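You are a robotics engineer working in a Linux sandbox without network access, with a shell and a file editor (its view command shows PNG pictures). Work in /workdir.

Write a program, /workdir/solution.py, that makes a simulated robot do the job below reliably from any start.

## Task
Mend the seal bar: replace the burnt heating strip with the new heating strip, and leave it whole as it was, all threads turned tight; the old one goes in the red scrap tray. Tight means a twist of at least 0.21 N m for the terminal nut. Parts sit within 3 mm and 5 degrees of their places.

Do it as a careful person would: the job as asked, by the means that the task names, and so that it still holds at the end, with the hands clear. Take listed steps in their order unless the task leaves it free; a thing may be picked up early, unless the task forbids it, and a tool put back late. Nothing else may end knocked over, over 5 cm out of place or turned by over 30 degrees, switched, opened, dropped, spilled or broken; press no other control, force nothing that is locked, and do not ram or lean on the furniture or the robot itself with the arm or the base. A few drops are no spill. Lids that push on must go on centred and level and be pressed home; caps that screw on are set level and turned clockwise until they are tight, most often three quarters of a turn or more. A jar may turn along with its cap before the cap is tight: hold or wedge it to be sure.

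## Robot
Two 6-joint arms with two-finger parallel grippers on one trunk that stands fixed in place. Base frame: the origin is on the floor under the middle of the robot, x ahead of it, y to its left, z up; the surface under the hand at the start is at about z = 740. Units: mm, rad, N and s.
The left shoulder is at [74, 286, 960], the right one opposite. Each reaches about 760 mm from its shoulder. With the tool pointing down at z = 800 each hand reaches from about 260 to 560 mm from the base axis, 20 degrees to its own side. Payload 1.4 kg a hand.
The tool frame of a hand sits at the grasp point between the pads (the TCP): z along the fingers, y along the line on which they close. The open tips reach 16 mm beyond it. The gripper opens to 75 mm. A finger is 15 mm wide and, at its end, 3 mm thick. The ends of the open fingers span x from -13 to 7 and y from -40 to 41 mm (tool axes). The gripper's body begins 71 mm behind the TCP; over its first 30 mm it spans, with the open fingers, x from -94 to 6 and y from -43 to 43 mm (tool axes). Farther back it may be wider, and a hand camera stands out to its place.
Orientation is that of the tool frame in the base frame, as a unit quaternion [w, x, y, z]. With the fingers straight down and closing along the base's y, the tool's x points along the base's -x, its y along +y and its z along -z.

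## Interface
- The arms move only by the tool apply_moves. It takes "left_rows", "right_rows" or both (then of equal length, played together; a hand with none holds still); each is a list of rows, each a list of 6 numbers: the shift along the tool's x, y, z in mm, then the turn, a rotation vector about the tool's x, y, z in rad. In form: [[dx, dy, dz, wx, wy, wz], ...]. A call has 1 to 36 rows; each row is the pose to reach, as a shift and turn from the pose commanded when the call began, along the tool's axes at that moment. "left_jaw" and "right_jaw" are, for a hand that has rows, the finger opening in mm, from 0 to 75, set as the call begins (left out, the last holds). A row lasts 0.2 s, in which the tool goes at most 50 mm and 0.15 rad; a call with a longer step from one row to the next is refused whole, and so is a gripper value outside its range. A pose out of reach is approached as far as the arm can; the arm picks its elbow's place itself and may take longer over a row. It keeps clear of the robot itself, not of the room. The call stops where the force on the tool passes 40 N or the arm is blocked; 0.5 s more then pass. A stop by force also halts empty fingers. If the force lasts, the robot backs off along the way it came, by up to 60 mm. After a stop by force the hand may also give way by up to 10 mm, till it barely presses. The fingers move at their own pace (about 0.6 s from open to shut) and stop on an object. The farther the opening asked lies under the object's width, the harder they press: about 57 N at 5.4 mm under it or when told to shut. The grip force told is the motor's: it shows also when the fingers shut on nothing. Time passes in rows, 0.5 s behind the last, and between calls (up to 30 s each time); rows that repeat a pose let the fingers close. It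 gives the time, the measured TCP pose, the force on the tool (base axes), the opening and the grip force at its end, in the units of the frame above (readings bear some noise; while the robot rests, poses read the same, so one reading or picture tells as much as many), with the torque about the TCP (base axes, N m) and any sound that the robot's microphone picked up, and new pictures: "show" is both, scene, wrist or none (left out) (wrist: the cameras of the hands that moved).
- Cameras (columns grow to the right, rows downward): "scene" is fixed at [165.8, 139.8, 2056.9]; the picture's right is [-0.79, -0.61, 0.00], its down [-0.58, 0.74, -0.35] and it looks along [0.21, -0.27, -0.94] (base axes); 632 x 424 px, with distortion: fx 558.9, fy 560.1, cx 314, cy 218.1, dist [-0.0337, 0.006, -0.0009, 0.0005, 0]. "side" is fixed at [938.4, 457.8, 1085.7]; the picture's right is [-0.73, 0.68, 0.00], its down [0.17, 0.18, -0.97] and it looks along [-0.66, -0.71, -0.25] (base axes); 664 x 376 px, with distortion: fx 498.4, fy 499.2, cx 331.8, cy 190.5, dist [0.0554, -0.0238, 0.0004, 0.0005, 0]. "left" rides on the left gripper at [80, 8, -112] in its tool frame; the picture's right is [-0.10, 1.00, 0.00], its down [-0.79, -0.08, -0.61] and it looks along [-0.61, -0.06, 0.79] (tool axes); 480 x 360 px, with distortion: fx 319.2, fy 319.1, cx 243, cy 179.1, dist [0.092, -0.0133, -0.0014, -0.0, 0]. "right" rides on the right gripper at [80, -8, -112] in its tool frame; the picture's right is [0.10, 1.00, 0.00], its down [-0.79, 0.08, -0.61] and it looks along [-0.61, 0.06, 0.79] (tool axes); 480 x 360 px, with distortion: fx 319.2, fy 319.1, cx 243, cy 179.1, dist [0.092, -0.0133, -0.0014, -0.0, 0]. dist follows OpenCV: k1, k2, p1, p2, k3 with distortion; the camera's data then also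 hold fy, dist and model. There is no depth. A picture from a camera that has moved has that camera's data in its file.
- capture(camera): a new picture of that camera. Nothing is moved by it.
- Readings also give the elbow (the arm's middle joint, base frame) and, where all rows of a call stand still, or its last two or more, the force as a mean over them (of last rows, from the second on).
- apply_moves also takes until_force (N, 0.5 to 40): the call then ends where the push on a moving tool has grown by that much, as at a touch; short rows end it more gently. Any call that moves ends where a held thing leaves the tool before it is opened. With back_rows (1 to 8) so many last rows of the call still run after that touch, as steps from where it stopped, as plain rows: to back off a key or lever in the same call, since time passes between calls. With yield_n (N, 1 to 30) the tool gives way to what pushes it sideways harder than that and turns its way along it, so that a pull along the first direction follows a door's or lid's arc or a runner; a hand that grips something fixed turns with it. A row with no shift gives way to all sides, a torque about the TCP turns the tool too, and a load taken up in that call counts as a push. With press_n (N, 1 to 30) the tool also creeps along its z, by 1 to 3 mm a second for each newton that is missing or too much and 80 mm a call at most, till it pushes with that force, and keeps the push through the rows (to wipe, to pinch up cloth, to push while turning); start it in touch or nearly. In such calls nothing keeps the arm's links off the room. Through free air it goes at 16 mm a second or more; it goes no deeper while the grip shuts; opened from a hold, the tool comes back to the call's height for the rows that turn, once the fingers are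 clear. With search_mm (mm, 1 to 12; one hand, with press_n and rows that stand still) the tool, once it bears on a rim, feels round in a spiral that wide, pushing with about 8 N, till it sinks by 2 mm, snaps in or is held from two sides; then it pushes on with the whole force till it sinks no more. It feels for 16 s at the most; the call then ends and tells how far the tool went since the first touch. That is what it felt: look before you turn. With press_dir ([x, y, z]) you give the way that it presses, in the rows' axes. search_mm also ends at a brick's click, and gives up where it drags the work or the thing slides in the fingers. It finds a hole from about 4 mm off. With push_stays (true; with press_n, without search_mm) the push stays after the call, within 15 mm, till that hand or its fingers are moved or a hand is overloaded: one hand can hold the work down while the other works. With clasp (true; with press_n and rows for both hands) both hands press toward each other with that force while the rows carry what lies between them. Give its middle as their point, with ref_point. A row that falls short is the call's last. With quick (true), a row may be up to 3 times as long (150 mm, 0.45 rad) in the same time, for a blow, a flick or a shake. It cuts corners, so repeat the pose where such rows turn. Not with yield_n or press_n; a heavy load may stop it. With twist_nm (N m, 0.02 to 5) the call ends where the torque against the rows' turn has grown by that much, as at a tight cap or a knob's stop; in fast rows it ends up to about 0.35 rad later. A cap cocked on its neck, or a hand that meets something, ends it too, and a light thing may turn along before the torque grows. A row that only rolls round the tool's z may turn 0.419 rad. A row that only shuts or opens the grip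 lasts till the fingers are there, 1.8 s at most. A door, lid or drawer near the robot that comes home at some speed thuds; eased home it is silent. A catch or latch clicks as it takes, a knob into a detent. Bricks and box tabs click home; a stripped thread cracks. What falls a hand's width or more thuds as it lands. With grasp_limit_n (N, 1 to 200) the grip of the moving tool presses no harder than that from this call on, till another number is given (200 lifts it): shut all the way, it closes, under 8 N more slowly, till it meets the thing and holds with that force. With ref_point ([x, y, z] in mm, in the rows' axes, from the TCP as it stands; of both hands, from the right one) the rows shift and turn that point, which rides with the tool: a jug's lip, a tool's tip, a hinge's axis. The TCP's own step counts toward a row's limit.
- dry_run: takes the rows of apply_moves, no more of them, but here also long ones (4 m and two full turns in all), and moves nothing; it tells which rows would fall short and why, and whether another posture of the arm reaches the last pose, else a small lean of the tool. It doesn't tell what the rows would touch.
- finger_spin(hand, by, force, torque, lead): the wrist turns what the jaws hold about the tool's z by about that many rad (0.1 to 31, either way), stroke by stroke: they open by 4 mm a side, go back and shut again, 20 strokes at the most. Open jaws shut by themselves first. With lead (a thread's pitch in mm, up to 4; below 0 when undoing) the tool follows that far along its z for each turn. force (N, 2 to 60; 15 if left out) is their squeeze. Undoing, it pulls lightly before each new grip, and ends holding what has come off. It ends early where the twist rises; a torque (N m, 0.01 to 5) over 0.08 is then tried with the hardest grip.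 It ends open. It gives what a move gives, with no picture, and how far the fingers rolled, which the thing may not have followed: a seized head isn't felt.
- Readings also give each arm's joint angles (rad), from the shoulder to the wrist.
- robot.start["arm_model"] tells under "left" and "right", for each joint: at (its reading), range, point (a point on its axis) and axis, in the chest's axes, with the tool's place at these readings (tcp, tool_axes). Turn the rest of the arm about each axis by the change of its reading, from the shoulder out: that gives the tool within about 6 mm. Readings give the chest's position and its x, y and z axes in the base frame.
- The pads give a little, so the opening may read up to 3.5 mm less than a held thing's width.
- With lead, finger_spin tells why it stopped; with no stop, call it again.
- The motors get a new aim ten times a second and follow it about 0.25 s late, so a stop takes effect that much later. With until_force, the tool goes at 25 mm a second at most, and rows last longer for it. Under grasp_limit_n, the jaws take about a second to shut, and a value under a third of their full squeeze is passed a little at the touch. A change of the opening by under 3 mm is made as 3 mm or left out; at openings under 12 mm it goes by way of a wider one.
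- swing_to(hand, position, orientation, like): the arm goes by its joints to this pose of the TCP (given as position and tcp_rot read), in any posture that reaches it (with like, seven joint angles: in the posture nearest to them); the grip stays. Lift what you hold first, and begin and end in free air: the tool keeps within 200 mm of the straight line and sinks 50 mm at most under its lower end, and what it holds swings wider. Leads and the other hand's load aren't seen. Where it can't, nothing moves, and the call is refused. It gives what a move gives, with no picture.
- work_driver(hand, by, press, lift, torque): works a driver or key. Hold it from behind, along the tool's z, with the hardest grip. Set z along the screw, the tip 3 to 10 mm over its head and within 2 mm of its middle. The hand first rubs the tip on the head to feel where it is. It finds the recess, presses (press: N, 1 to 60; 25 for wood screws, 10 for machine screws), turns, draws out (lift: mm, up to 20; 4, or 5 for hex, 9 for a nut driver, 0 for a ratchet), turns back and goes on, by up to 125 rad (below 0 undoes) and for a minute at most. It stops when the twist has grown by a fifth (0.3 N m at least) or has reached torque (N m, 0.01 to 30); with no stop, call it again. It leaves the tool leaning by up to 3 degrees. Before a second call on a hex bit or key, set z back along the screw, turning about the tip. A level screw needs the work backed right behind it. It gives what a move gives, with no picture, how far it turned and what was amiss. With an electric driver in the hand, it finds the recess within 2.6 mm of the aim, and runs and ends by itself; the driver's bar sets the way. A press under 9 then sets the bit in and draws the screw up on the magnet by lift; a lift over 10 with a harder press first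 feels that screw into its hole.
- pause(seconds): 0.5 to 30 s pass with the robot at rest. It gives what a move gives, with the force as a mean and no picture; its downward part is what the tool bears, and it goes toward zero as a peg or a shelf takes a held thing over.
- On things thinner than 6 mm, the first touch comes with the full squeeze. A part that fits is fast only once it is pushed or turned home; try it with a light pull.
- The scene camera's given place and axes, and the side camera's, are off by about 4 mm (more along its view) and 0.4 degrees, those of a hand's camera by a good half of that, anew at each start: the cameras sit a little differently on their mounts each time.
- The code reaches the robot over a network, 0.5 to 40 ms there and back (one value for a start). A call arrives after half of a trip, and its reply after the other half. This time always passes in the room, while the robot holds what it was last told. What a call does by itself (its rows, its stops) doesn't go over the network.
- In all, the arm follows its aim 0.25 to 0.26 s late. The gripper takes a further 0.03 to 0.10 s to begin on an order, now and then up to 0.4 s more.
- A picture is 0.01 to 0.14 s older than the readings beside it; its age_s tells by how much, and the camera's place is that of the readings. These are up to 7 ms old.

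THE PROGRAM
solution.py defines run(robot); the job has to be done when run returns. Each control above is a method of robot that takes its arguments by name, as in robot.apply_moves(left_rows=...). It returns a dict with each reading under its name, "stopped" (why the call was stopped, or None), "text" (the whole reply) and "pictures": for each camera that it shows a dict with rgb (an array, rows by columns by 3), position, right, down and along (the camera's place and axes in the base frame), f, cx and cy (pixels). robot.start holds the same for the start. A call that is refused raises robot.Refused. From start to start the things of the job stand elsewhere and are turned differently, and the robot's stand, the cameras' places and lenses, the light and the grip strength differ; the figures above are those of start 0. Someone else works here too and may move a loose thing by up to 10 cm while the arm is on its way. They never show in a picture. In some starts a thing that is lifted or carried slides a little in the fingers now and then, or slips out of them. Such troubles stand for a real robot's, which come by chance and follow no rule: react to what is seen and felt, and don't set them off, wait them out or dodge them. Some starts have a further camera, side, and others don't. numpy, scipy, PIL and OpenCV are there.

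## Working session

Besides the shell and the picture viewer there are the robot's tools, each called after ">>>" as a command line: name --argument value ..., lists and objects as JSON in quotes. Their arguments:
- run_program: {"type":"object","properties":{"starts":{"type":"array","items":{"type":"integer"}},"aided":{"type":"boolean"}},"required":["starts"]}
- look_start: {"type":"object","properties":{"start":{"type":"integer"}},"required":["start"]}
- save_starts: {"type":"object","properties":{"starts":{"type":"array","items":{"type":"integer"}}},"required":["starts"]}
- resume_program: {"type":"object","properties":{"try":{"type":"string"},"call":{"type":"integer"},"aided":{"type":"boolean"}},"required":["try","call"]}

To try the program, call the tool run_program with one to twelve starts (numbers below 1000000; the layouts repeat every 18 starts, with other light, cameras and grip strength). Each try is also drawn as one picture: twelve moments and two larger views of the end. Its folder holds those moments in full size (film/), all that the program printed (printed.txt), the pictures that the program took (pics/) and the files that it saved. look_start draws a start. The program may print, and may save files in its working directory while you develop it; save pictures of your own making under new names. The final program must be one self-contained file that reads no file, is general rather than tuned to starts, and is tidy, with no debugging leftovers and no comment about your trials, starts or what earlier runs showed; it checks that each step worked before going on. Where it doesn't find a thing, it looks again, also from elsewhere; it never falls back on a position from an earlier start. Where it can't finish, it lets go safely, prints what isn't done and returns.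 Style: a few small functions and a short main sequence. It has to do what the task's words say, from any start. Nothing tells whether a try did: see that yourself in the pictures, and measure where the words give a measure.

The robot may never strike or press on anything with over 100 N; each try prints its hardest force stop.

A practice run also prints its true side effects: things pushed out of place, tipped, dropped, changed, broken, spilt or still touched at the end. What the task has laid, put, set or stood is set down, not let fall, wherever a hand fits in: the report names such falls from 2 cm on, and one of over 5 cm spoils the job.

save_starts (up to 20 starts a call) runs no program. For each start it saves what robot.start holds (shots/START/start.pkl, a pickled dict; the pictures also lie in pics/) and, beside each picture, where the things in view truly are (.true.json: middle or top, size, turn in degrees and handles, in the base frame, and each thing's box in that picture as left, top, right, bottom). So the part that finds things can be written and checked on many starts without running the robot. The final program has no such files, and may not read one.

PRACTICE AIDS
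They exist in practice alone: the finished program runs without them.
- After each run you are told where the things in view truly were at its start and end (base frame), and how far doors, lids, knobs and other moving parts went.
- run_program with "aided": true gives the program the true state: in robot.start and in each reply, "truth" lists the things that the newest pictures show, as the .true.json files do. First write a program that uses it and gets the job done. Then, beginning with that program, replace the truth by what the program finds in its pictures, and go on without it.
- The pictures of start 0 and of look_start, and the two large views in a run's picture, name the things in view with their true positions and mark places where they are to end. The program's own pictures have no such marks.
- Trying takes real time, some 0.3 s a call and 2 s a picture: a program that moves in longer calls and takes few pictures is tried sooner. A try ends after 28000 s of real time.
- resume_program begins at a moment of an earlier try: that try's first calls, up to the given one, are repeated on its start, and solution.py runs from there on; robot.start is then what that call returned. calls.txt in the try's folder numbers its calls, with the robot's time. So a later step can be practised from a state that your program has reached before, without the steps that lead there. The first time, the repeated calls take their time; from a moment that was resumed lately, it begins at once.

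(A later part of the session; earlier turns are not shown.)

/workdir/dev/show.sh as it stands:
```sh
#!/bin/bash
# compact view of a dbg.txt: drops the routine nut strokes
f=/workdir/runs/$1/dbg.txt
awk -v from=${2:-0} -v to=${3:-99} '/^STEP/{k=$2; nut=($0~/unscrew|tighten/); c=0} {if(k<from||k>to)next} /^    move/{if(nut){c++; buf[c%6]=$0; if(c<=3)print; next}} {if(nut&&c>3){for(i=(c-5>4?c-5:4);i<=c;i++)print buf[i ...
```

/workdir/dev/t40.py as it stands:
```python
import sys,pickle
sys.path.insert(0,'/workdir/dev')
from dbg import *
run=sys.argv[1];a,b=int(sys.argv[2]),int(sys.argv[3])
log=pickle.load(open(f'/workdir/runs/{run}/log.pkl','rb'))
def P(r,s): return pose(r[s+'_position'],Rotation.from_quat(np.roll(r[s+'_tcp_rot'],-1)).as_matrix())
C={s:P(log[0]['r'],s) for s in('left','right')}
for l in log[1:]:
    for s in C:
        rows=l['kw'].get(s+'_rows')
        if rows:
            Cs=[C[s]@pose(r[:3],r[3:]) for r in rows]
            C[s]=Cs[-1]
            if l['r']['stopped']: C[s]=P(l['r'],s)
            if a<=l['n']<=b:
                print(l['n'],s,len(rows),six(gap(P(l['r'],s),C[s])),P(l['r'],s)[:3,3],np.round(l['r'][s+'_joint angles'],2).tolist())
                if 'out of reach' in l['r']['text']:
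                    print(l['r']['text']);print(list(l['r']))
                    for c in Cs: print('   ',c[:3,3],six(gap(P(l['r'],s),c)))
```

```bash
cd /workdir && dev/show.sh 037_start82 8 8 330 | grep -v -E "^    move|!!" | cut -c1-330 | sed -e "s/('new heati[^)]*), //" | head -40; dev/show.sh 037_start78 13 13 420 | grep -v -E "^    move|!!|    at" | head -30
```

```text
STEP 8 scrap the burnt strip n=190 t=0
  plan 0.9s left lean 12 grip [-43.    0.   11.4] to [288.6 -75.8 745. ] -91
  look 193  | jig 0.67/0.68/0.73 arm(-1.2 -1.0 -0.6|-0.1 0.2 -0.2) | seal bar 0.80 0.0 0.4 0.0 0.1° | burnt str 0.62 -0.1 0.2 0.0 0.3°
  look 195  | jig 0.74/0.74/0.81 arm(1.2 0.7 0.2|-0.1 -0.0 0.2) | seal bar 0.83 -0.2 -0.0 0.0 0.1° | burnt str 0.68 -0.0 0.0 0.0 -0.0°
  MISHAP 198 stopped in row 8 (left hand): the held thing left the tool; the commanded pose is now the measured one move<rise<take
  search burnt strip 0.88 [399.4 -36.  776. ] -90.3 | 0.50 [ 176.1 -377.7  740. ] 89.4 | 0.51 [ 175.5 -437.7  740. ] 89.4 | 0.50 [ 175.8 -407.2  740. ] 89.4
  look 205  | jig 0.76/0.79/0.79 arm(0.6 0.5 -0.6|-0.2 -0.0 0.1) | seal bar 0.91 0.7 -0.1 0.0 -0.0°
  MISHAP 205 the burnt strip is not seen at its place pin<examine<find<retrieve<transfer
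  pin 205 1s  | burnt str 0.18 [399.4 -36.  766. ] yaw -90 z-axis [  0   0 100] astray {(0.0, 0.0, 1.0): 0.8} [('burnt hea', [406.0, -35.0, 778.0], -90.0, 0), ('strip res', [509.0, 61.0, 747.0], -90.0, 0)]
  look 207 
  MISHAP 207 the burnt strip is not seen at its place pin<examine<find<retrieve<transfer
  pin 207 1s  | burnt str 0.16 [ 175.5 -437.7  740. ] yaw 89 z-axis [  0   0 100]  {(0.0, 0.0, 1.0): 0.16} [('burnt hea', [406.0, -35.0, 778.0], -90.0, 0)]
  look 210 
  MISHAP 210 the burnt strip is not seen at its place pin<examine<find<retrieve<transfer
  pin 210 0s  | burnt str 0.17 [ 175.8 -407.2  740. ] yaw 89 z-axis [  0   0 100]  {(0.0, 0.0, 1.0): 0.17} [('burnt hea', [406.0, -35.0, 778.0], -90.0, 0)]
  look 213 
  MISHAP 213 the burnt strip is not seen at its place pin<examine<find<retrieve<transfer
  pin 213 0s  | burnt str 0.17 [ 176.1 -377.7  740. ] yaw 89 z-axis [  0   0 100]  {(0.0, 0.0, 1.0): 0.17} [('burnt hea', [406.0, -35.0, 778.0], -90.0, 0)]
  search burnt strip 0.84 [399.4 -35.8 776. ] 89.7 | 0.49 [ 175.7 -417.2  740. ] 89.4 | 0.48 [ 176.  -392.1  740. ] 89.3 | 0.48 [ 176.2 -370.5  740. ] 89.3
  look 221  | jig 0.79/0.78 arm(-0.1 0.0 -0.1|-0.0 0.0 0.0) | seal bar 0.78 1.1 -0.1 -0.0 -0.0°
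  pin 221 2s  | burnt str 0.57 -15.5 -3.6 10.2 -0.6° pitch -0.6 [383.9 -39.4 776.2] yaw 89 z-axis [-47   2  88] astray {(0.0, 0.0, 1.0): 0.74} [('burnt hea', [406.0, -35.0, 778.0], -90.0, 0), ('strip res', [509.0, 61.0, 747.0], -90.0, 0)]
  look 223  | jig 0.59/0.58/0.58 arm(0.6 -0.5 -0.4|-0.1 -0.0 -0.2) | seal bar 0.45
  pin 223 1s  | burnt str 0.56 -7.1 -1.5 4.8 -1.4° pitch -1.8 [376.8 -40.9 780.8] yaw 87 z-axis [-30   4  95] astray {(0.0, 0.0, 1.0): 0.61} [('burnt hea', [406.0, -35.0, 778.0], -90.0, 0), ('strip res', [509.0, 61.0, 747.0], -90.0, 0)]
  plan 0.2s right lean 0 grip [38.8  0.  11.7] to [288.6 -75.8 745. ] 89
  MISHAP 225 the burnt strip is not seen at its place pin<look<approach
  look 225  | jig 0.55/0.67/0.71 arm(0.4 0.2 2.6|0.6 0.9 0.2) | seal bar 0.45 | burnt str 0.28
  search burnt strip 0.88 [399.4 -36.1 776. ] -90.3 | 0.50 [ 176.2 -368.3  740. ] 89.4 | 0.50 [ 176. -389.  740.] 89.4 | 0.51 [ 175.5 -435.5  740. ] 89.4
  fingers 0.80 (-0.3 0.0 0.4|-0.0 0.0 0.0)
  look 231  | jig 0.60/0.60/0.61 arm(-12.8 -4.3 -5.3|-1.1 -0.5 -1.3) | seal bar 0.73 -0.2 -0.4 0.0 -0.0°
  look 233  | jig 0.65/0.67/0.66 arm(4.3 -4.7 0.6|-0.8 1.1 -0.0) | seal bar 0.65 0.1 0.7 0.0 -0.0°
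  pin 233 0s  | burnt str 0.65 0.3 2.4 -0.8 -0.6° pitch 0.7 [399.7 -33.6 775.2] yaw -91 z-axis [ -1   1 100] astray {(0.0, 0.0, 1.0): 0.66} [('burnt hea', [406.0, -35.0, 778.0], -90.0, 0), ('strip res', [509.0, 61.0, 747.0], -90.0, 0)]
  look 235  | jig 0.82/0.79 arm(1.1 -0.1 0.3|-0.3 0.1 0.1) | seal bar 0.86 -0.0 0.2 0.0 -0.0°
  pin 235 0s  | burnt str 0.49 -4.4 -0.6 8.5 -0.4° pitch 0.6 [395.3 -34.2 774.5] yaw -91 z-axis [-49   2  87] astray {(0.0, 0.0, 1.0): 0.9} [('burnt hea', [406.0, -35.0, 778.0], -90.0, 0), ('strip res', [509.0, 61.0, 747.0], -90.0, 0)]
  plan 0.2s left lean 0 grip [-41.2   0.   11.7] to [288.6 -75.8 745. ] -91
  fingers 0.77 (-0.0 -0.0 -0.2|-0.0 -0.0 0.0)
  look 239  | jig 0.65/0.65/0.65 arm(-1.6 1.1 7.1|0.9 1.3 -2.6) | seal bar 0.41
  look 241  | jig 0.58/0.59/0.58 arm(-4.1 0.4 0.9|-0.3 -0.2 0.9) | seal bar 0.45 | burnt str 0.68 4.7 -2.9 5.5 3.9° pitch -5.4
  look 243  | jig 0.67/0.68/0.67 arm(-0.4 0.1 -0.9|0.1 -0.3 -0.1) | seal bar 0.47 0.4 0.4 0.0 -0.1° | burnt str 0.91 -1.1 -0.2 1.3 -1.7° pitch -2.3
  look 247  | jig 0.64/0.67/0.64 arm(1.0 0.4 -0.3|0.3 -0.3 0.4) | seal bar 0.54 -0.0 -0.1 0.0 -0.1° | load 0.73(0.0 0.3 0.3|0.1 -0.0 -0.3) at [ 0.4  0.8 98.2]
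  look 250  | jig 0.84/0.83 arm(0.3 0.2 -3.4|0.4 0.2 0.2) | seal bar 0.76 -0.3 -0.2 0.0 -0.1° | scrap tra 0.55 0.2 0.0 0.0 0.2° | load 0.58/0.74(-0.0 -0.1 5.9|0.0 -0.1 -0.0)
STEP 13 put a nut back n=322 t=0
  plan 0.7s right lean 45 grip [-7.9  0.  19.4] to [627.9 -32.3 794. ] 15
  look 325  | terminal  0.76 0.2 -3.2 0.0 -0.0°
  look 327  | terminal  0.49 0.9 -0.9 0.0 -0.0°
  MISHAP 330 stopped in row 7 (right hand): the held thing left the tool; the commanded pose is now the measured one move<rise<take
  search terminal nut 0.86 [ 634.  -282.9  740. ] 11.4 | 0.85 [ 334.5 -300.6  756. ] -15.0 | 0.51 [ 346.1 -101.7  748.6] 11.4 | 0.43 [ 455.8 -199.4  783. ] -15.0
  look 337 
  pin 337 29s  | terminal  0.70 -0.5 -1.8 0.0 0.2° [ 633.5 -284.6  740. ] yaw 12 z-axis [  0   0 100]  {(0.0, 0.0, 1.0): 0.64, (-0.6, 0.0, 0.8): 0.41, (-1.0, 0.0, 0.0): 0.44, (-0.0, 0.0, -1.0): 0.54} [('terminal ', [627.0, -275.0, 748.0], 49.0, 0), ('terminal ', [323.0, -301.0, 748.0], 43.0, 0)]
  look 340 
  pin 340 14s  | terminal  0.73 0.4 -1.8 0.0 -0.4° [ 633.9 -286.4  740. ] yaw 11 z-axis [  0   0 100]  {(0.0, 0.0, 1.0): 0.65, (-0.6, 0.0, 0.8): 0.42, (-1.0, 0.0, 0.0): 0.46, (-0.0, 0.0, -1.0): 0.57} [('terminal ', [627.0, -275.0, 748.0], 49.0, 0), ('terminal ', [323.0, -301.0, 748.0], 43.0, 0)]
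  plan 0.1s right lean 45 grip [-7.9  0.  19.4] to [627.9 -32.3 794. ] 15
  look 343  | terminal  0.81 -1.8 1.7 0.0 -0.1°
  look 345  | terminal  0.54 1.8 -0.2 0.0 -1.0°
  look 349  | load 0.47/0.55(-0.2 0.1 -0.0|0.0 0.2 -0.0)
  look 351  | jig 0.64/0.66/0.60 arm(-1.0 2.6 0.5|0.1 -0.0 0.2) | seal bar 0.72 -0.1 -0.9 0.0 -0.1° | load 0.57/0.57(-0.4 -0.0 -0.1|-0.0 0.2 0.0) at [158.4   5.3  87.2]
  look 353  | jig 0.65/0.67/0.68 arm(-0.3 -1.5 -0.5|0.1 0.1 -0.0) | seal bar 0.73 -0.7 -0.3 0.0 0.1° | load 0.53/0.56(-0.4 0.1 -0.1|-0.0 0.2 0.0) at [155.2  -1.6  66. ]
  held 357  | load 0.53/0.53(-0.5 -0.0 -0.1|0.0 0.2 -0.0)
  look 360  | jig 0.75/0.76/0.80 arm(-0.2 -0.1 -0.6|-0.0 0.1 -0.0) | seal bar 0.74 -0.5 -0.1 0.0 0.1° | terminal  0.62 0.3 -0.1 0.7 -0.0°
  truth [('new heati', [509.0, -135.0, 778.0], -135.0, 0), ('non-stick', [508.0, -135.0, 775.0], -135.0, 0), ('end clamp', [616.0, -28.0, 787.0], -136.0, 0), ('end clamp', [402.0, -242.0, 787.0], 46.0, 0), ('terminal ', [621.0, -24.0, 808.0], 56.0, 0), ('terminal ', [323.0, -301.0, 748.0], 43.0, 0), ('burnt hea', [453.0, 8.0, 746.0], -137.0, 0)]
```

```bash
cd /workdir && dev/show.sh 037_start78 15 15 420 | grep -v -E "^    move|!!|    at" | sed -e 's/| jig[^|]*|[^|]*| seal bar[^|]*//' | head -64
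```

```text
STEP 15 put a nut back n=436 t=0
  plan 0.2s right lean 0 grip [-1.2  0.  21.2] to [ 404.4 -255.8  794. ] 15
  look 439  | terminal  0.75 0.5 0.1 0.0 -0.3°
  look 441  | jig 0.81/0.77 arm(-0.2 0.8 -0.1|0.0 0.1 0.1) | terminal  0.76 -0.2 -0.4 0.0 0.8°
  MISHAP 444 stopped in row 8 (right hand): the held thing left the tool; the commanded pose is now the measured one move<rise<take
  search terminal nut 0.72 [ 387.5 -258.6  794. ] -15.0 | 0.75 [625.9 -25.6 810.2] 11.4 | 0.50 [ 345.9 -101.8  748.6] 11.4 | 0.42 [ 458.6 -194.2  783. ] -15.0
  look 451  
  MISHAP 451 the terminal nut is not seen at its place pin<examine<find<retrieve<transfer
  pin 451 37s  | terminal  0.25 [ 381.5 -258.6  748. ] yaw -0 z-axis [57  0 82] astray {(0.0, 0.0, 1.0): 0.23, (-0.6, 0.0, 0.8): 0.35, (-1.0, 0.0, 0.0): 0.37, (-0.0, 0.0, -1.0): 0.2} [('terminal ', [621.0, -23.0, 802.0], 34.0, 0), ('terminal ', [367.0, -281.0, 748.0], -179.0, 180)]
  look 453  | jig 0.85/0.85 arm(0.2 -0.3 0.0|-0.0 -0.0 -0.1)
  MISHAP 453 the terminal nut is not seen at its place pin<examine<find<retrieve<transfer
  pin 453 25s  | terminal  0.34 [ 349.9 -106.3  748. ] yaw 131 z-axis [-38  43  82] astray {(0.0, 0.0, 1.0): 0.2, (-0.6, 0.0, 0.8): 0.37, (-1.0, 0.0, 0.0): 0.33, (-0.0, 0.0, -1.0): 0.28} [('terminal ', [621.0, -23.0, 802.0], 34.0, 0), ('terminal ', [367.0, -281.0, 748.0], -179.0, 180)]
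  look 455  
  MISHAP 455 the terminal nut is not seen at its place pin<examine<find<retrieve<transfer
  pin 455 13s  | terminal  0.25 [ 451.1 -186.8  797. ] yaw -45 z-axis [ 71 -71   0] astray {(0.0, 0.0, 1.0): 0.1, (-0.6, 0.0, 0.8): 0.28, (-1.0, 0.0, 0.0): 0.44, (-0.0, 0.0, -1.0): 0.08} [('terminal ', [621.0, -23.0, 802.0], 34.0, 0), ('terminal ', [367.0, -281.0, 748.0], -179.0, 180)]
  search terminal nut 0.74 [ 374.7 -287.2  740. ] -15.0 | 0.72 [626.  -25.6 810.2] 11.4 | 0.42 [ 349.7 -103.1  748.6] 11.4 | 0.42 [ 455.8 -197.4  783. ] -15.0
  look 462  
  pin 462 24s  | terminal  0.79 -1.4 -0.8 -3.6 -0.4° pitch 1.5 [ 373.3 -288.   752.4] yaw -30 z-axis [   2   -2 -100] astray {(0.0, 0.0, 1.0): 0.66, (-0.6, 0.0, 0.8): 0.62, (-1.0, 0.0, 0.0): 0.42, (-0.0, 0.0, -1.0): 0.77} [('terminal ', [621.0, -23.0, 802.0], 34.0, 0), ('terminal ', [367.0, -281.0, 748.0], -179.0, 180)]
  look 464  
  pin 464 24s  | terminal  0.77 0.6 -0.3 -2.9 -0.0° pitch 0.7 [ 374.  -288.5  753.1] yaw -45 z-axis [   1   -1 -100] astray {(0.0, 0.0, 1.0): 0.65, (-0.6, 0.0, 0.8): 0.56, (-1.0, 0.0, 0.0): 0.39, (-0.0, 0.0, -1.0): 0.77} [('terminal ', [621.0, -23.0, 802.0], 34.0, 0), ('terminal ', [367.0, -281.0, 748.0], -179.0, 180)]
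  tumble right lean 48 -> -30 to [ 335.  -344.9  757.1] yaw -127 z-axis [-70  68 -21]
  look 466  | terminal  0.54 1.9 -1.1 0.7 0.1° pitch 0.1
  look 468  | terminal  0.38 3.3 0.2 0.0 0.4° pitch 1.4
  MISHAP 469 stopped in row 3 (right hand): the force on the tool passed its limit at 44 N (the readings are from after the stop); the commanded pose is now the measured one move<goto<approach<take
  tumble right lean 48 -> -30 to [ 335.1 -344.7  757.2] yaw -134 z-axis [-71  67 -22]
  fingers 0.77 (-0.3 0.0 0.2|-0.0 0.0 0.0)
  look 473  
  look 475  | terminal  0.53 -4.5 1.6 -0.4 -1.2° pitch 1.9
  look 477  | terminal  0.39 0.7 0.3 0.7 -1.8° pitch -0.4
  look 481  | load 0.39/0.60(2.0 0.1 -3.0|-0.0 5.8 0.1) at [-203.5   -8.8  106. ]
  look 484  | load 0.47/0.55(0.1 0.3 -0.0|0.0 -0.1 0.0)
  look 491  
  pin 491 11s  | terminal  0.78 -6.1 13.0 0.0 0.3° [ 321.6 -324.7  756. ] yaw -133 z-axis [   0    0 -100]  {(0.0, 0.0, 1.0): 0.48, (-0.6, 0.0, 0.8): 0.59, (-1.0, 0.0, 0.0): 0.43, (-0.0, 0.0, -1.0): 0.75} [('terminal ', [621.0, -23.0, 802.0], 34.0, 0), ('terminal ', [315.0, -315.0, 748.0], 65.0, 180)]
  look 493  
  pin 493 11s  | terminal  0.74 0.3 0.1 0.0 0.9° [ 321.8 -324.5  756. ] yaw -117 z-axis [   0    0 -100]  {(0.0, 0.0, 1.0): 0.48, (-0.6, 0.0, 0.8): 0.49, (-1.0, 0.0, 0.0): 0.46, (-0.0, 0.0, -1.0): 0.75} [('terminal ', [621.0, -23.0, 802.0], 34.0, 0), ('terminal ', [315.0, -315.0, 748.0], 65.0, 180)]
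  tumble right lean -30 -> 48 to [ 323.9 -333.9  757. ] yaw -128 z-axis [ 69 -69 -21]
  look 495  | terminal  0.87 -1.0 -0.4 0.0 0.1°
  look 497  | terminal  0.89 0.3 -0.3 0.0 -0.6°
  look 501  | load 0.82(-0.2 0.2 0.2|0.0 0.0 -0.0) at [-265.8    8.9  103.1]
  look 504  | load 0.63/0.68(-0.2 0.1 0.3|0.0 0.0 0.0) at [-273.2    2.5   43.4]
  look 511  
  pin 511 11s  | terminal  0.65 2.7 4.4 0.0 12.8° pitch -57.3 [ 327.6 -328.4  754. ] yaw -40 z-axis [ 76 -65   0]  {(0.0, 0.0, 1.0): 0.42, (-0.6, 0.0, 0.8): 0.53, (-1.0, 0.0, 0.0): 0.65, (-0.0, 0.0, -1.0): 0.38} [('terminal ', [621.0, -23.0, 802.0], 34.0, 0), ('terminal ', [327.0, -324.0, 754.0], 48.0, 90)]
  look 513  
  pin 513 12s  | terminal  0.54 -1.5 -0.8 0.0 10.2° pitch -57.3 [ 328.1 -327.4  754. ] yaw -45 z-axis [ 71 -71   0]  {(0.0, 0.0, 1.0): 0.26, (-0.6, 0.0, 0.8): 0.37, (-1.0, 0.0, 0.0): 0.54, (-0.0, 0.0, -1.0): 0.27} [('terminal ', [621.0, -23.0, 802.0], 34.0, 0), ('terminal ', [327.0, -324.0, 754.0], 48.0, 90)]
  tumble right lean -30 -> 48 to [ 329.6 -339.6  741.5] yaw -45 z-axis [ 15 -15  98]
  look 515  | terminal  0.59 -0.8 -0.9 0.0 2.3° pitch -57.3
  look 517  | terminal  0.75 -0.1 -0.2 0.0 1.4° pitch -57.3
  look 521  | load 0.75(-0.1 -0.1 -0.1|0.0 -0.1 -0.1) at [-262.4    1.1  101.4]
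  look 524  | jig 0.66/0.77/0.71 arm(-0.1 -0.1 -0.0|-0.1 -0.0 0.0) | load 0.77(-0.2 -0.1 0.1|0.0 -0.2 -0.1) at [-275.6   -5.1   28.1]
  look 531  
  pin 531 11s  | terminal  0.74 -2.0 0.1 0.0 -0.1° [ 329.2 -341.1  740. ] yaw -45 z-axis [  0   0 100]  {(0.0, 0.0, 1.0): 0.74, (-0.6, 0.0, 0.8): 0.5, (-1.0, 0.0, 0.0): 0.45, (-0.0, 0.0, -1.0): 0.53} [('terminal ', [621.0, -23.0, 802.0], 34.0, 0), ('terminal ', [323.0, -331.0, 748.0], -26.0, 0)]
  look 533  
  pin 533 11s  | terminal  0.77 0.0 0.2 0.0 -0.1° [ 329.2 -340.9  740. ] yaw -45 z-axis [  0   0 100]  {(0.0, 0.0, 1.0): 0.77, (-0.6, 0.0, 0.8): 0.57, (-1.0, 0.0, 0.0): 0.43, (-0.0, 0.0, -1.0): 0.59} [('terminal ', [621.0, -23.0, 802.0], 34.0, 0), ('terminal ', [323.0, -331.0, 748.0], -26.0, 0)]
  plan 0.1s right lean 0 grip [-1.2  0.  21.2] to [ 404.4 -255.3  794. ] 15
  look 535  | terminal  0.76 0.1 0.3 0.0 0.3°
  look 537  | terminal  0.73 -0.3 0.1 0.0 -0.4°
  look 541  | load 0.51/0.69(-2.5 0.1 3.5|-0.0 -2.6 -0.0) at [-270.3   -7.6   85.5]
  look 543  | load 0.62/0.68(0.2 0.1 -0.1|0.0 -0.1 -0.0) at [-156.9    0.3   94.5]
  look 545  | load 0.69(0.3 0.1 -0.1|0.0 -0.1 -0.0) at [-159.3   -1.9   71.1]
  held 552  | load 0.77(0.3 0.1 -0.1|0.0 0.1 -0.0)
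  look 555  | terminal  0.77 0.2 0.0 -0.8 -0.0°
  truth [('new heati', [510.0, -135.0, 778.0], -135.0, 0), ('non-stick', [508.0, -135.0, 775.0], -135.0, 0), ('end clamp', [616.0, -28.0, 787.0], -136.0, 0), ('end clamp', [404.0, -242.0, 787.0], 46.0, 0), ('terminal ', [622.0, -24.0, 802.0], 34.0, 0), ('terminal ', [398.0, -247.0, 808.0], 4.0, 0), ('burnt hea', [453.0, 8.0, 746.0], -137.0, 0)]
```

```bash
cd /workdir && for a in "66 14" "68 14" "68 16" "70 14"; do set -- $a; echo == $a; dev/show.sh 037_start$1 $(($2-1)) $2 600 | grep -E "face|end clamp|MISHAP" | sed -e 's/| jig[^|]*|[^|]*| seal bar[^|]*//' -e "s/.*truth.*\(('end clamp.*\)('terminal.*('terminal.*/\1/" | cut -c1-150; done; dev/show.sh 037_start67 13 13 230 | grep -v -E "^    move" | awk '/^    at/{printf "%s ",$0; next}{print}' | sed -e 's/    at//g' | head -22 | cut -c1-900
```

```text
== 66 14
('end clamp', [505.0, -187.0, 787.0], 98.0, 0), 
  face right lean 12 19
  look 399  | terminal  0.78 0.1 -0.6 -0.2 0.0° | end clamp 0.63 0.2 0.2 0.0 8.2°
  MISHAP 399 the clamp has turned under the nut tighten<persist
  face right lean 12 19
  look 415  | end clamp 0.73 0.1 0.2 0.0 8.3°
  look 417  | end clamp 0.70 -0.1 0.2 0.0 -31.7°
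  look 422  | end clamp 0.70 0.1 -0.0 0.0 0.0°
  face right lean 12 19
  look 440  | terminal  0.77 0.2 -0.6 -0.4 -0.0° | end clamp 0.68 -0.2 0.2 0.0 0.4°
('end clamp', [505.0, -187.0, 787.0], 90.0, 0), 
== 68 14
('end clamp', [333.0, -172.0, 787.0], 45.0, 0), 
  face left lean 38 17
  look 381  | terminal  0.71 -0.4 -0.4 -0.5 0.0° | end clamp 0.82 -0.4 -1.1 0.0 -9.3°
  MISHAP 381 the clamp has turned under the nut tighten<persist
  face left lean 38 17
  look 398  | end clamp 0.67 0.7 -0.3 0.0 11.3°
  look 400  | end clamp 0.70 1.1 -0.3 0.0 11.2°
  look 405  | end clamp 0.73 0.4 -0.3 0.0 0.6°
  face left lean 38 17
  look 426  | terminal  0.73 0.3 -0.0 0.0 0.0° | end clamp 0.71 0.5 -0.4 0.0 1.3°
('end clamp', [332.0, -171.0, 787.0], 42.0, 0), 
== 68 16
('end clamp', [332.0, -171.0, 787.0], 42.0, 0), 
  face right lean 0 19
  look 497  | terminal  0.77 0.3 -0.3 -0.6 0.0° | end clamp 0.50 0.1 0.3 0.0 -3.8°
  MISHAP 497 the clamp has turned under the nut tighten<persist
  face right lean 0 19
  look 512  | end clamp 0.58 0.0 0.4 0.0 -3.4°
  look 514  | end clamp 0.67 0.2 0.6 0.0 -23.5°
  look 519  | end clamp 0.67 0.3 0.4 0.0 0.4°
  face right lean 0 19
  look 542  | terminal  0.71 0.2 -0.0 -0.5 0.0° | end clamp 0.45 0.2 0.3 0.0 1.1°
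('end clamp', [332.0, -172.0, 787.0], 45.0, 0), 
== 70 14
('end clamp', [261.0, -312.0, 787.0], 45.0, 0), 
  face right lean 12 19
  look 366  | terminal  0.71 0.4 -0.5 -1.4 0.0° | end clamp 0.54 0.3 -0.4 -0.0 -3.5°
  MISHAP 366 the clamp has turned under the nut tighten<persist
  face right lean 12 19
  look 382  | end clamp 0.59 0.5 -0.3 -0.0 -3.6°
  look 384  | end clamp 0.68 0.5 -0.1 0.0 -3.5°
  look 389  | end clamp 0.71 0.5 0.1 0.0 -0.8°
  face right lean 12 19
  look 410  | terminal  0.78 -0.0 -0.2 -0.2 0.0° | end clamp 0.64 0.1 0.3 0.0 20.0°
('end clamp', [261.0, -311.0, 787.0], 45.0, 0), 
STEP 13 put a nut back n=298 t=0
  plan 1.0s right lean 30 grip [-5.6  0.  20.2] to [550.9 -23.9 794. ] 16
  look 301  | jig 0.61/0.62/0.64 arm(-1.0 1.7 0.6|0.1 -0.1 0.2) | seal bar 0.60 -0.4 -0.0 -0.0 0.0° | terminal  0.71 -0.4 -1.0 0.0 0.3°
  look 303  | jig 0.83/0.82 arm(0.6 -0.3 0.5|-0.0 -0.0 -0.0) | terminal  0.72 0.4 0.3 0.0 0.3°
  look 307  | jig 0.75/0.76/0.75 arm(-0.3 -0.1 -0.6|-0.0 0.1 -0.0) | load 0.75(0.2 0.1 0.1|0.1 0.0 -0.0)
  look 309  | jig 0.64/0.65/0.73 arm(0.2 -1.4 -1.2|-0.1 0.1 -0.1) | seal bar 0.60 0.3 0.3 0.0 0.0° | load 0.63/0.72(0.5 -0.1 0.4|-0.1 0.1 0.0) at [153.8  -2.1  91.8]
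  look 311  | jig 0.62/0.61/0.74 arm(0.1 1.3 1.6|0.1 -0.2 0.1) | seal bar 0.64 0.1 -0.1 0.0 -0.0° | load 0.59/0.63(0.6 -0.0 0.3|-0.0 0.0 0.0) at [158.2   1.5  73. ]
 [-0.8  1.9  6.2]   [-0.3 -1.3 10.5]   [-0.7  0.4 10.3]   [ 0.1 -1.8 10.3]   [-1.   0.6 10.3]   [-0.4 -0.7 10.2]   [-0.1 -2.  10.4]   [-0.5  1.1 10.4]   [ 0.2 -1.6 10.2]   [-0.2  0.6 10. ]   [ 1.9  2.2 15.1]   [-0.2 -3.1 10. ]   [-1.9  0.6 10.2]   [-0.9 -2.7 10.2]   [-1.2 -2.1 10. ]   [-1.9  1.4 10. ]   [-0.7 -2.9 10.1]   [-0.8  0.5 10.2]   [-0.4  0.8 10. ]   [ 0.6 -2.7 10.4]   [-0.2  1.8 10.3]   [ 0.  -2.3 10.2]   [ 0.   0.5 10.1]   [-1.1  2.   9.9]   [ 0.3 -3.3 10. ]   [ 0.1  1.1 10. ]   [-0.2 -0.5  9.9]   [ 6.  -1.2 15. ]   [ 1.9  2.9 15. ]    MISHAP 340 the terminal nut does not go on sink<descend<thread<transfer<refit<persist
  look 344  | jig 0.83/0.84 arm(-0.9 1.4 0.3|0.0 -0.0 0.2) | load 0.73(0.0 0.1 0.1|0.0 0.2 -0.0)
  look 349  | jig 0.81/0.81 arm(-0.0 -0.8 -1.2|-0.1 0.1 -0.1) | terminal  0.75 1.3 -0.7 0.0 0.4°
  plan 0.2s right lean 30 grip [-5.6  0.  20.2] to [551.6 -24.6 794. ] 15
  look 352  | jig 0.64/0.79/0.67 arm(0.1 0.4 0.8|0.1 -0.1 0.0) | terminal  0.71 -0.3 -0.5 0.0 0.5°
  look 354  | jig 0.82/0.82 arm(0.6 -0.8 -0.2|-0.0 0.0 -0.1) | terminal  0.74 0.8 0.4 0.0 1.9°
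  look 358  | load 0.77(1.1 0.2 0.2|0.1 0.1 -0.1)
  look 360  | jig 0.55/0.67/0.72 arm(0.2 0.1 0.6|0.1 -0.0 -0.0) | seal bar 0.59 0.4 -0.0 0.0 0.1° | load 0.61/0.68(1.3 -0.3 0.5|-0.1 0.1 0.1) at [155.5  -2.1  93.4]
  look 362  | jig 0.52/0.58/0.72 arm(0.2 -0.1 0.2|0.0 0.0 -0.0) | seal bar 0.62 0.3 0.0 -0.0 0.1° | load 0.64/0.62(1.4 -0.2 0.5|-0.1 0.1 0.0) at [155.9   0.   71.5]
 [5.9 7.4 9.4]   [ 5.   1.9 13. ]   [-0.8  0.6  7.8]   [-1.1 -2.   7.7]   [-0.8  0.2  7.8]   [-0.9  0.6  7.6]   [ 4.7 -1.3 12.9]   [ 3.1  1.3 12.7]   [-1.2 -2.6  7.6]    held 373  | load 0.61/0.62(1.6 0.1 0.4|0.0 -0.1 -0.0)
 [-1.5 -0.6  7.1]    look 376  | jig 0.50/0.60/0.81 arm(-0.0 -0.2 -0.4|-0.0 0.1 -0.0) | seal bar 0.68 -0.3 -0.1 0.0 0.0° | terminal  0.71 0.4 0.4 -0.5 0.0°
  truth [('new heati', [438.0, -136.0, 778.0], -135.0, 0), ('non-stick', [438.0, -137.0, 775.0], -135.0, 0), ('end clamp', [545.0, -29.0, 787.0], -133.0, 0), ('end clamp', [332.0, -243.0, 787.0], 43.0, 0), ('terminal ', [550.0, -2
```

```bash
cd /workdir && dev/show.sh 037_start51 13 14 200 | grep -v -E "^    at" | head -32; grep -E "plan" runs/037_start51/dbg.txt; cd dev; python3 t40.py 037_start51 306 314 | grep -E "^[0-9]" | cut -c1-200;  python3 t40.py 037_start51 330 340 | grep -E "^[0-9]" | cut -c1-200
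```

```text
STEP 13 put a nut back n=306 t=0
  plan 0.4s right lean 38 grip [-6.8  0.  19.8] to [593.6 -65.7 794. ] 16
  look 309  | jig 0.68/0.68/0.67 arm(0.7 -1.3 0.1|0.0 -0.2 -0.3) | seal bar 0.56 -0.3 0.2 0.0 0.0° | terminal  0.83 1.6 -0.6 0.0 1.4°
  !! 310 None [('right hand out of reach, approached as far as the arm can', "row 2 (row 2: the arm would meet the robot's body; short by 19.0 mm and 0.0 rad)")]
  look 311  | jig 0.64/0.66/0.65 arm(-0.2 0.4 -0.0|0.2 -0.1 0.1) | seal bar 0.69 -0.3 -0.1 0.0 0.0° | terminal  0.72 -0.3 -0.0 0.0 1.7°
  !! 312 None [('right hand out of reach, approached as far as the arm can', "row 1 (row 1: the arm would meet the robot's body; short by 9.0 mm and 0.017 rad)")]
    move 312 r (-18.9 -5.2 70.1|0.6 -0.3 -2.1) F [-1.  -0.4  0.8] M -0.02 jaw 45.2
    move 313 r  F [-0.1 -0.7 -0.2] M 0.00 jaw 0.0
  MISHAP 313 the fingers missed the terminal nut take<transfer<refit<persist
    move 314 r  F [0.  0.7 0.6] M 0.00 jaw 45.5
  plan 0.3s right lean 38 grip [-6.8  0.  19.8] to [593.3 -65.6 794. ] 16
  look 317  | jig 0.68/0.67/0.64 arm(-0.3 1.2 0.1|0.1 -0.1 0.4) | seal bar 0.73 -0.0 -0.2 0.0 0.0° | terminal  0.84 0.4 -0.2 0.0 1.3°
  look 319  | jig 0.71/0.70/0.70 arm(-0.6 1.1 -0.2|0.1 0.1 0.2) | seal bar 0.71 0.3 -0.1 0.0 0.0° | terminal  0.64 -0.1 0.8 0.0 -1.8°
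    move 320 r (-3.6 -0.9 -2.8|-0.3 0.5 0.0) F [-2.3 -1.4  7.5] M 0.06 jaw 45.5
    move 321 r  F [-2.1 -1.8  3.8] M -0.03 jaw 26.4
    move 322 r (-2.5 -0.7 -3.2|-0.3 0.6 -0.1) F [ 1.3 -0.3 -3.8] M 0.02 jaw 26.4
  look 323  | jig 0.65/0.68/0.66 arm(0.2 -0.3 0.1|-0.0 -0.0 -0.1) | seal bar 0.52 0.0 0.0 0.0 0.0° | load 0.67(0.9 0.1 0.2|0.0 0.0 -0.0)
  look 325  | jig 0.76/0.77/0.75 arm(-0.2 0.5 0.2|0.0 -0.0 0.1) | seal bar 0.71 0.1 0.1 0.0 0.0° | load 0.63/0.63(0.8 0.0 0.2|-0.0 0.1 0.0) at [154.9   2.   94.6]
  look 327  | jig 0.64/0.68/0.72 arm(-0.2 0.3 0.1|-0.0 -0.0 0.1) | seal bar 0.80 -0.2 -0.1 0.0 0.0° | load 0.61/0.61(0.8 0.0 0.2|-0.0 0.1 0.0) at [154.6   1.6  66.8]
    move 331 r (-0.1 0.2 2.9|0.0 0.0 -0.1) F [ 0.3 -0.7  5.4] M 0.06 jaw 26.4
  held 332  | load 0.59/0.60(0.7 0.1 0.2|-0.0 0.2 0.0)
  look 335  | jig 0.70/0.70/0.82 arm(-0.4 -0.1 -0.8|-0.0 0.1 0.0) | seal bar 0.83 -0.0 0.1 0.0 0.0° | terminal  0.61 0.4 0.1 -0.1 0.0°
  truth [('new heati', [474.0, -170.0, 778.0], -135.0, 0), ('non-stick', [474.0, -171.0, 775.0], -135.0, 0), ('end clamp', [582.0, -64.0, 787.0], -135.0, 0), ('end clamp', [367.0, -277.0, 787.0], 46.0
STEP 14 tighten it n=335 t=0
  MISHAP 335 the right arm cannot reach its goal track<move<goto<face
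    move 336 r  F [ 1.  -0.3 -1.3] M -0.02 jaw 44.6
  MISHAP 336 the right arm cannot reach its goal track<move<goto<face
    move 337 r  F [ 0.2 -0.3 -1.7] M -0.01 jaw 44.6
  fingers 0.90 (0.5 -0.0 -0.6|-0.0 0.0 0.0)
  look 339  | jig 0.76/0.76/0.77 arm(9.6 -8.0 3.2|-0.3 -1.1 -0.8) | seal bar 0.64 0.2 -0.2 0.0 -0.1°
  look 341  | jig 0.80/0.00 unclear | terminal  0.62 -0.1 0.1 0.2 0.0°
  look 343  | jig 0.75/0.74/0.00 unclear | terminal  0.60 0.5 0.3 0.7 0.0°
  plan 0.7s right lean 38 grip [-6.8  0.  19.8] to [ 330. -220.  740.] 22
  plan 0.6s right lean 0 grip [-1.2  0.  21.2] to [ 300. -340.  740.] -0
  plan 0.3s right lean 38 grip [ 8.8 -0.  17.3] to [ 450. -340.  740.] 158
  plan 0.6s right lean 0 grip [ 0.8  0.  18.7] to [ 360. -400.  740.] -23
  plan 0.2s right lean 0 grip [-121.2    0.    18.7] to [ 450. -520.  740.] 45
  plan 0.1s right lean 12 grip [-43.    0.   11.4] to [463.5  -8.6 745. ] 51
  plan 0.3s right lean 12 grip [-137.     0.    10.4] to [ 483.7 -179.   776. ] 46
  plan 0.1s right lean 0 grip [-121.2    0.    18.7] to [ 482.9 -178.3  767. ] 46
  plan 0.4s right lean 38 grip [ 8.8 -0.  17.3] to [593.6 -65.7 780. ] -134
  plan 0.4s right lean 0 grip [ 0.8  0.  18.7] to [ 373.3 -291.8  780. ] 46
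  plan 0.4s right lean 38 grip [-6.8  0.  19.8] to [593.6 -65.7 794. ] 16
  plan 0.3s right lean 38 grip [-6.8  0.  19.8] to [593.3 -65.6 794. ] 16
  plan 0.1s right lean 0 grip [-1.2  0.  21.2] to [ 373.4 -291.8  794. ] 16
307 right 2 (-1.1 1.7 -5.0|-0.1 0.9 0.3) [ 368.2 -280.5  843. ] [0.13, 0.38, 0.0, 1.93, 0.82, 1.53, -0.68]
308 right 7 (1.6 0.8 -0.7|0.4 0.5 0.3) [ 298.1 -215.4  844.4] [0.31, -0.32, 0.0, 2.77, 0.04, 1.5, -0.07]
310 right 4 (-21.9 -4.9 51.7|0.3 0.1 -0.6) [ 301.5 -213.7  828.2] [0.3, -0.23, 0.0, 2.79, -0.08, 1.49, -0.08]
312 right 13 (-43.0 -9.1 122.1|0.8 0.1 -2.8) [ 301.5 -213.8  828.2] [0.3, -0.23, 0.0, 2.79, -0.08, 1.49, -0.08]
313 right 1 (-42.8 -8.6 121.4|0.8 0.2 -2.8) [ 301.7 -213.3  827.5] [0.3, -0.22, 0.0, 2.79, -0.08, 1.49, -0.08]
314 right 1 (-42.6 -8.5 121.6|0.8 0.1 -2.7) [ 301.9 -213.2  827.7] [0.3, -0.22, 0.0, 2.79, -0.08, 1.49, -0.08]
330 right 6 (-33.4 -20.9 132.4|1.3 -0.3 -2.6) [580.9 -61.2 816.7] [0.44, 0.91, 0.0, 1.26, 0.33, 1.66, 0.12]
331 right 2 (-33.3 -20.7 134.3|1.4 -0.4 -3.1) [580.9 -60.9 816.6] [0.44, 0.91, 0.0, 1.26, 0.33, 1.66, 0.13]
333 right 1 (-33.3 -20.7 131.7|1.5 -0.4 -3.2) [580.9 -60.9 816.9] [0.44, 0.9, 0.0, 1.26, 0.33, 1.66, 0.13]
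334 right 4 (-38.2 -22.9 109.5|0.3 1.1 -2.8) [581.6 -59.9 843.1] [0.45, 0.87, 0.0, 1.22, 0.4, 1.66, 0.12]
336 right 1 (-38.2 -23.0 109.4|0.3 1.1 -2.8) [581.6 -60.  843. ] [0.45, 0.87, 0.0, 1.22, 0.4, 1.66, 0.12]
337 right 1 (-38.2 -23.0 109.4|0.3 1.1 -2.8) [581.6 -60.  843. ] [0.45, 0.87, 0.0, 1.22, 0.4, 1.66, 0.12]
338 right 10 (-42.0 -6.7 121.6|0.8 0.2 -2.2) [ 320.  -229.3  906.7] [0.33, -0.11, 0.0, 2.22, 0.76, 1.86, 0.81]
340 right 11 (-31.6 -21.6 126.0|1.5 0.2 -2.7) [581.  -50.6 858.5] [0.58, 1.29, 0.0, 0.33, 1.2, 2.28, 1.1]
```

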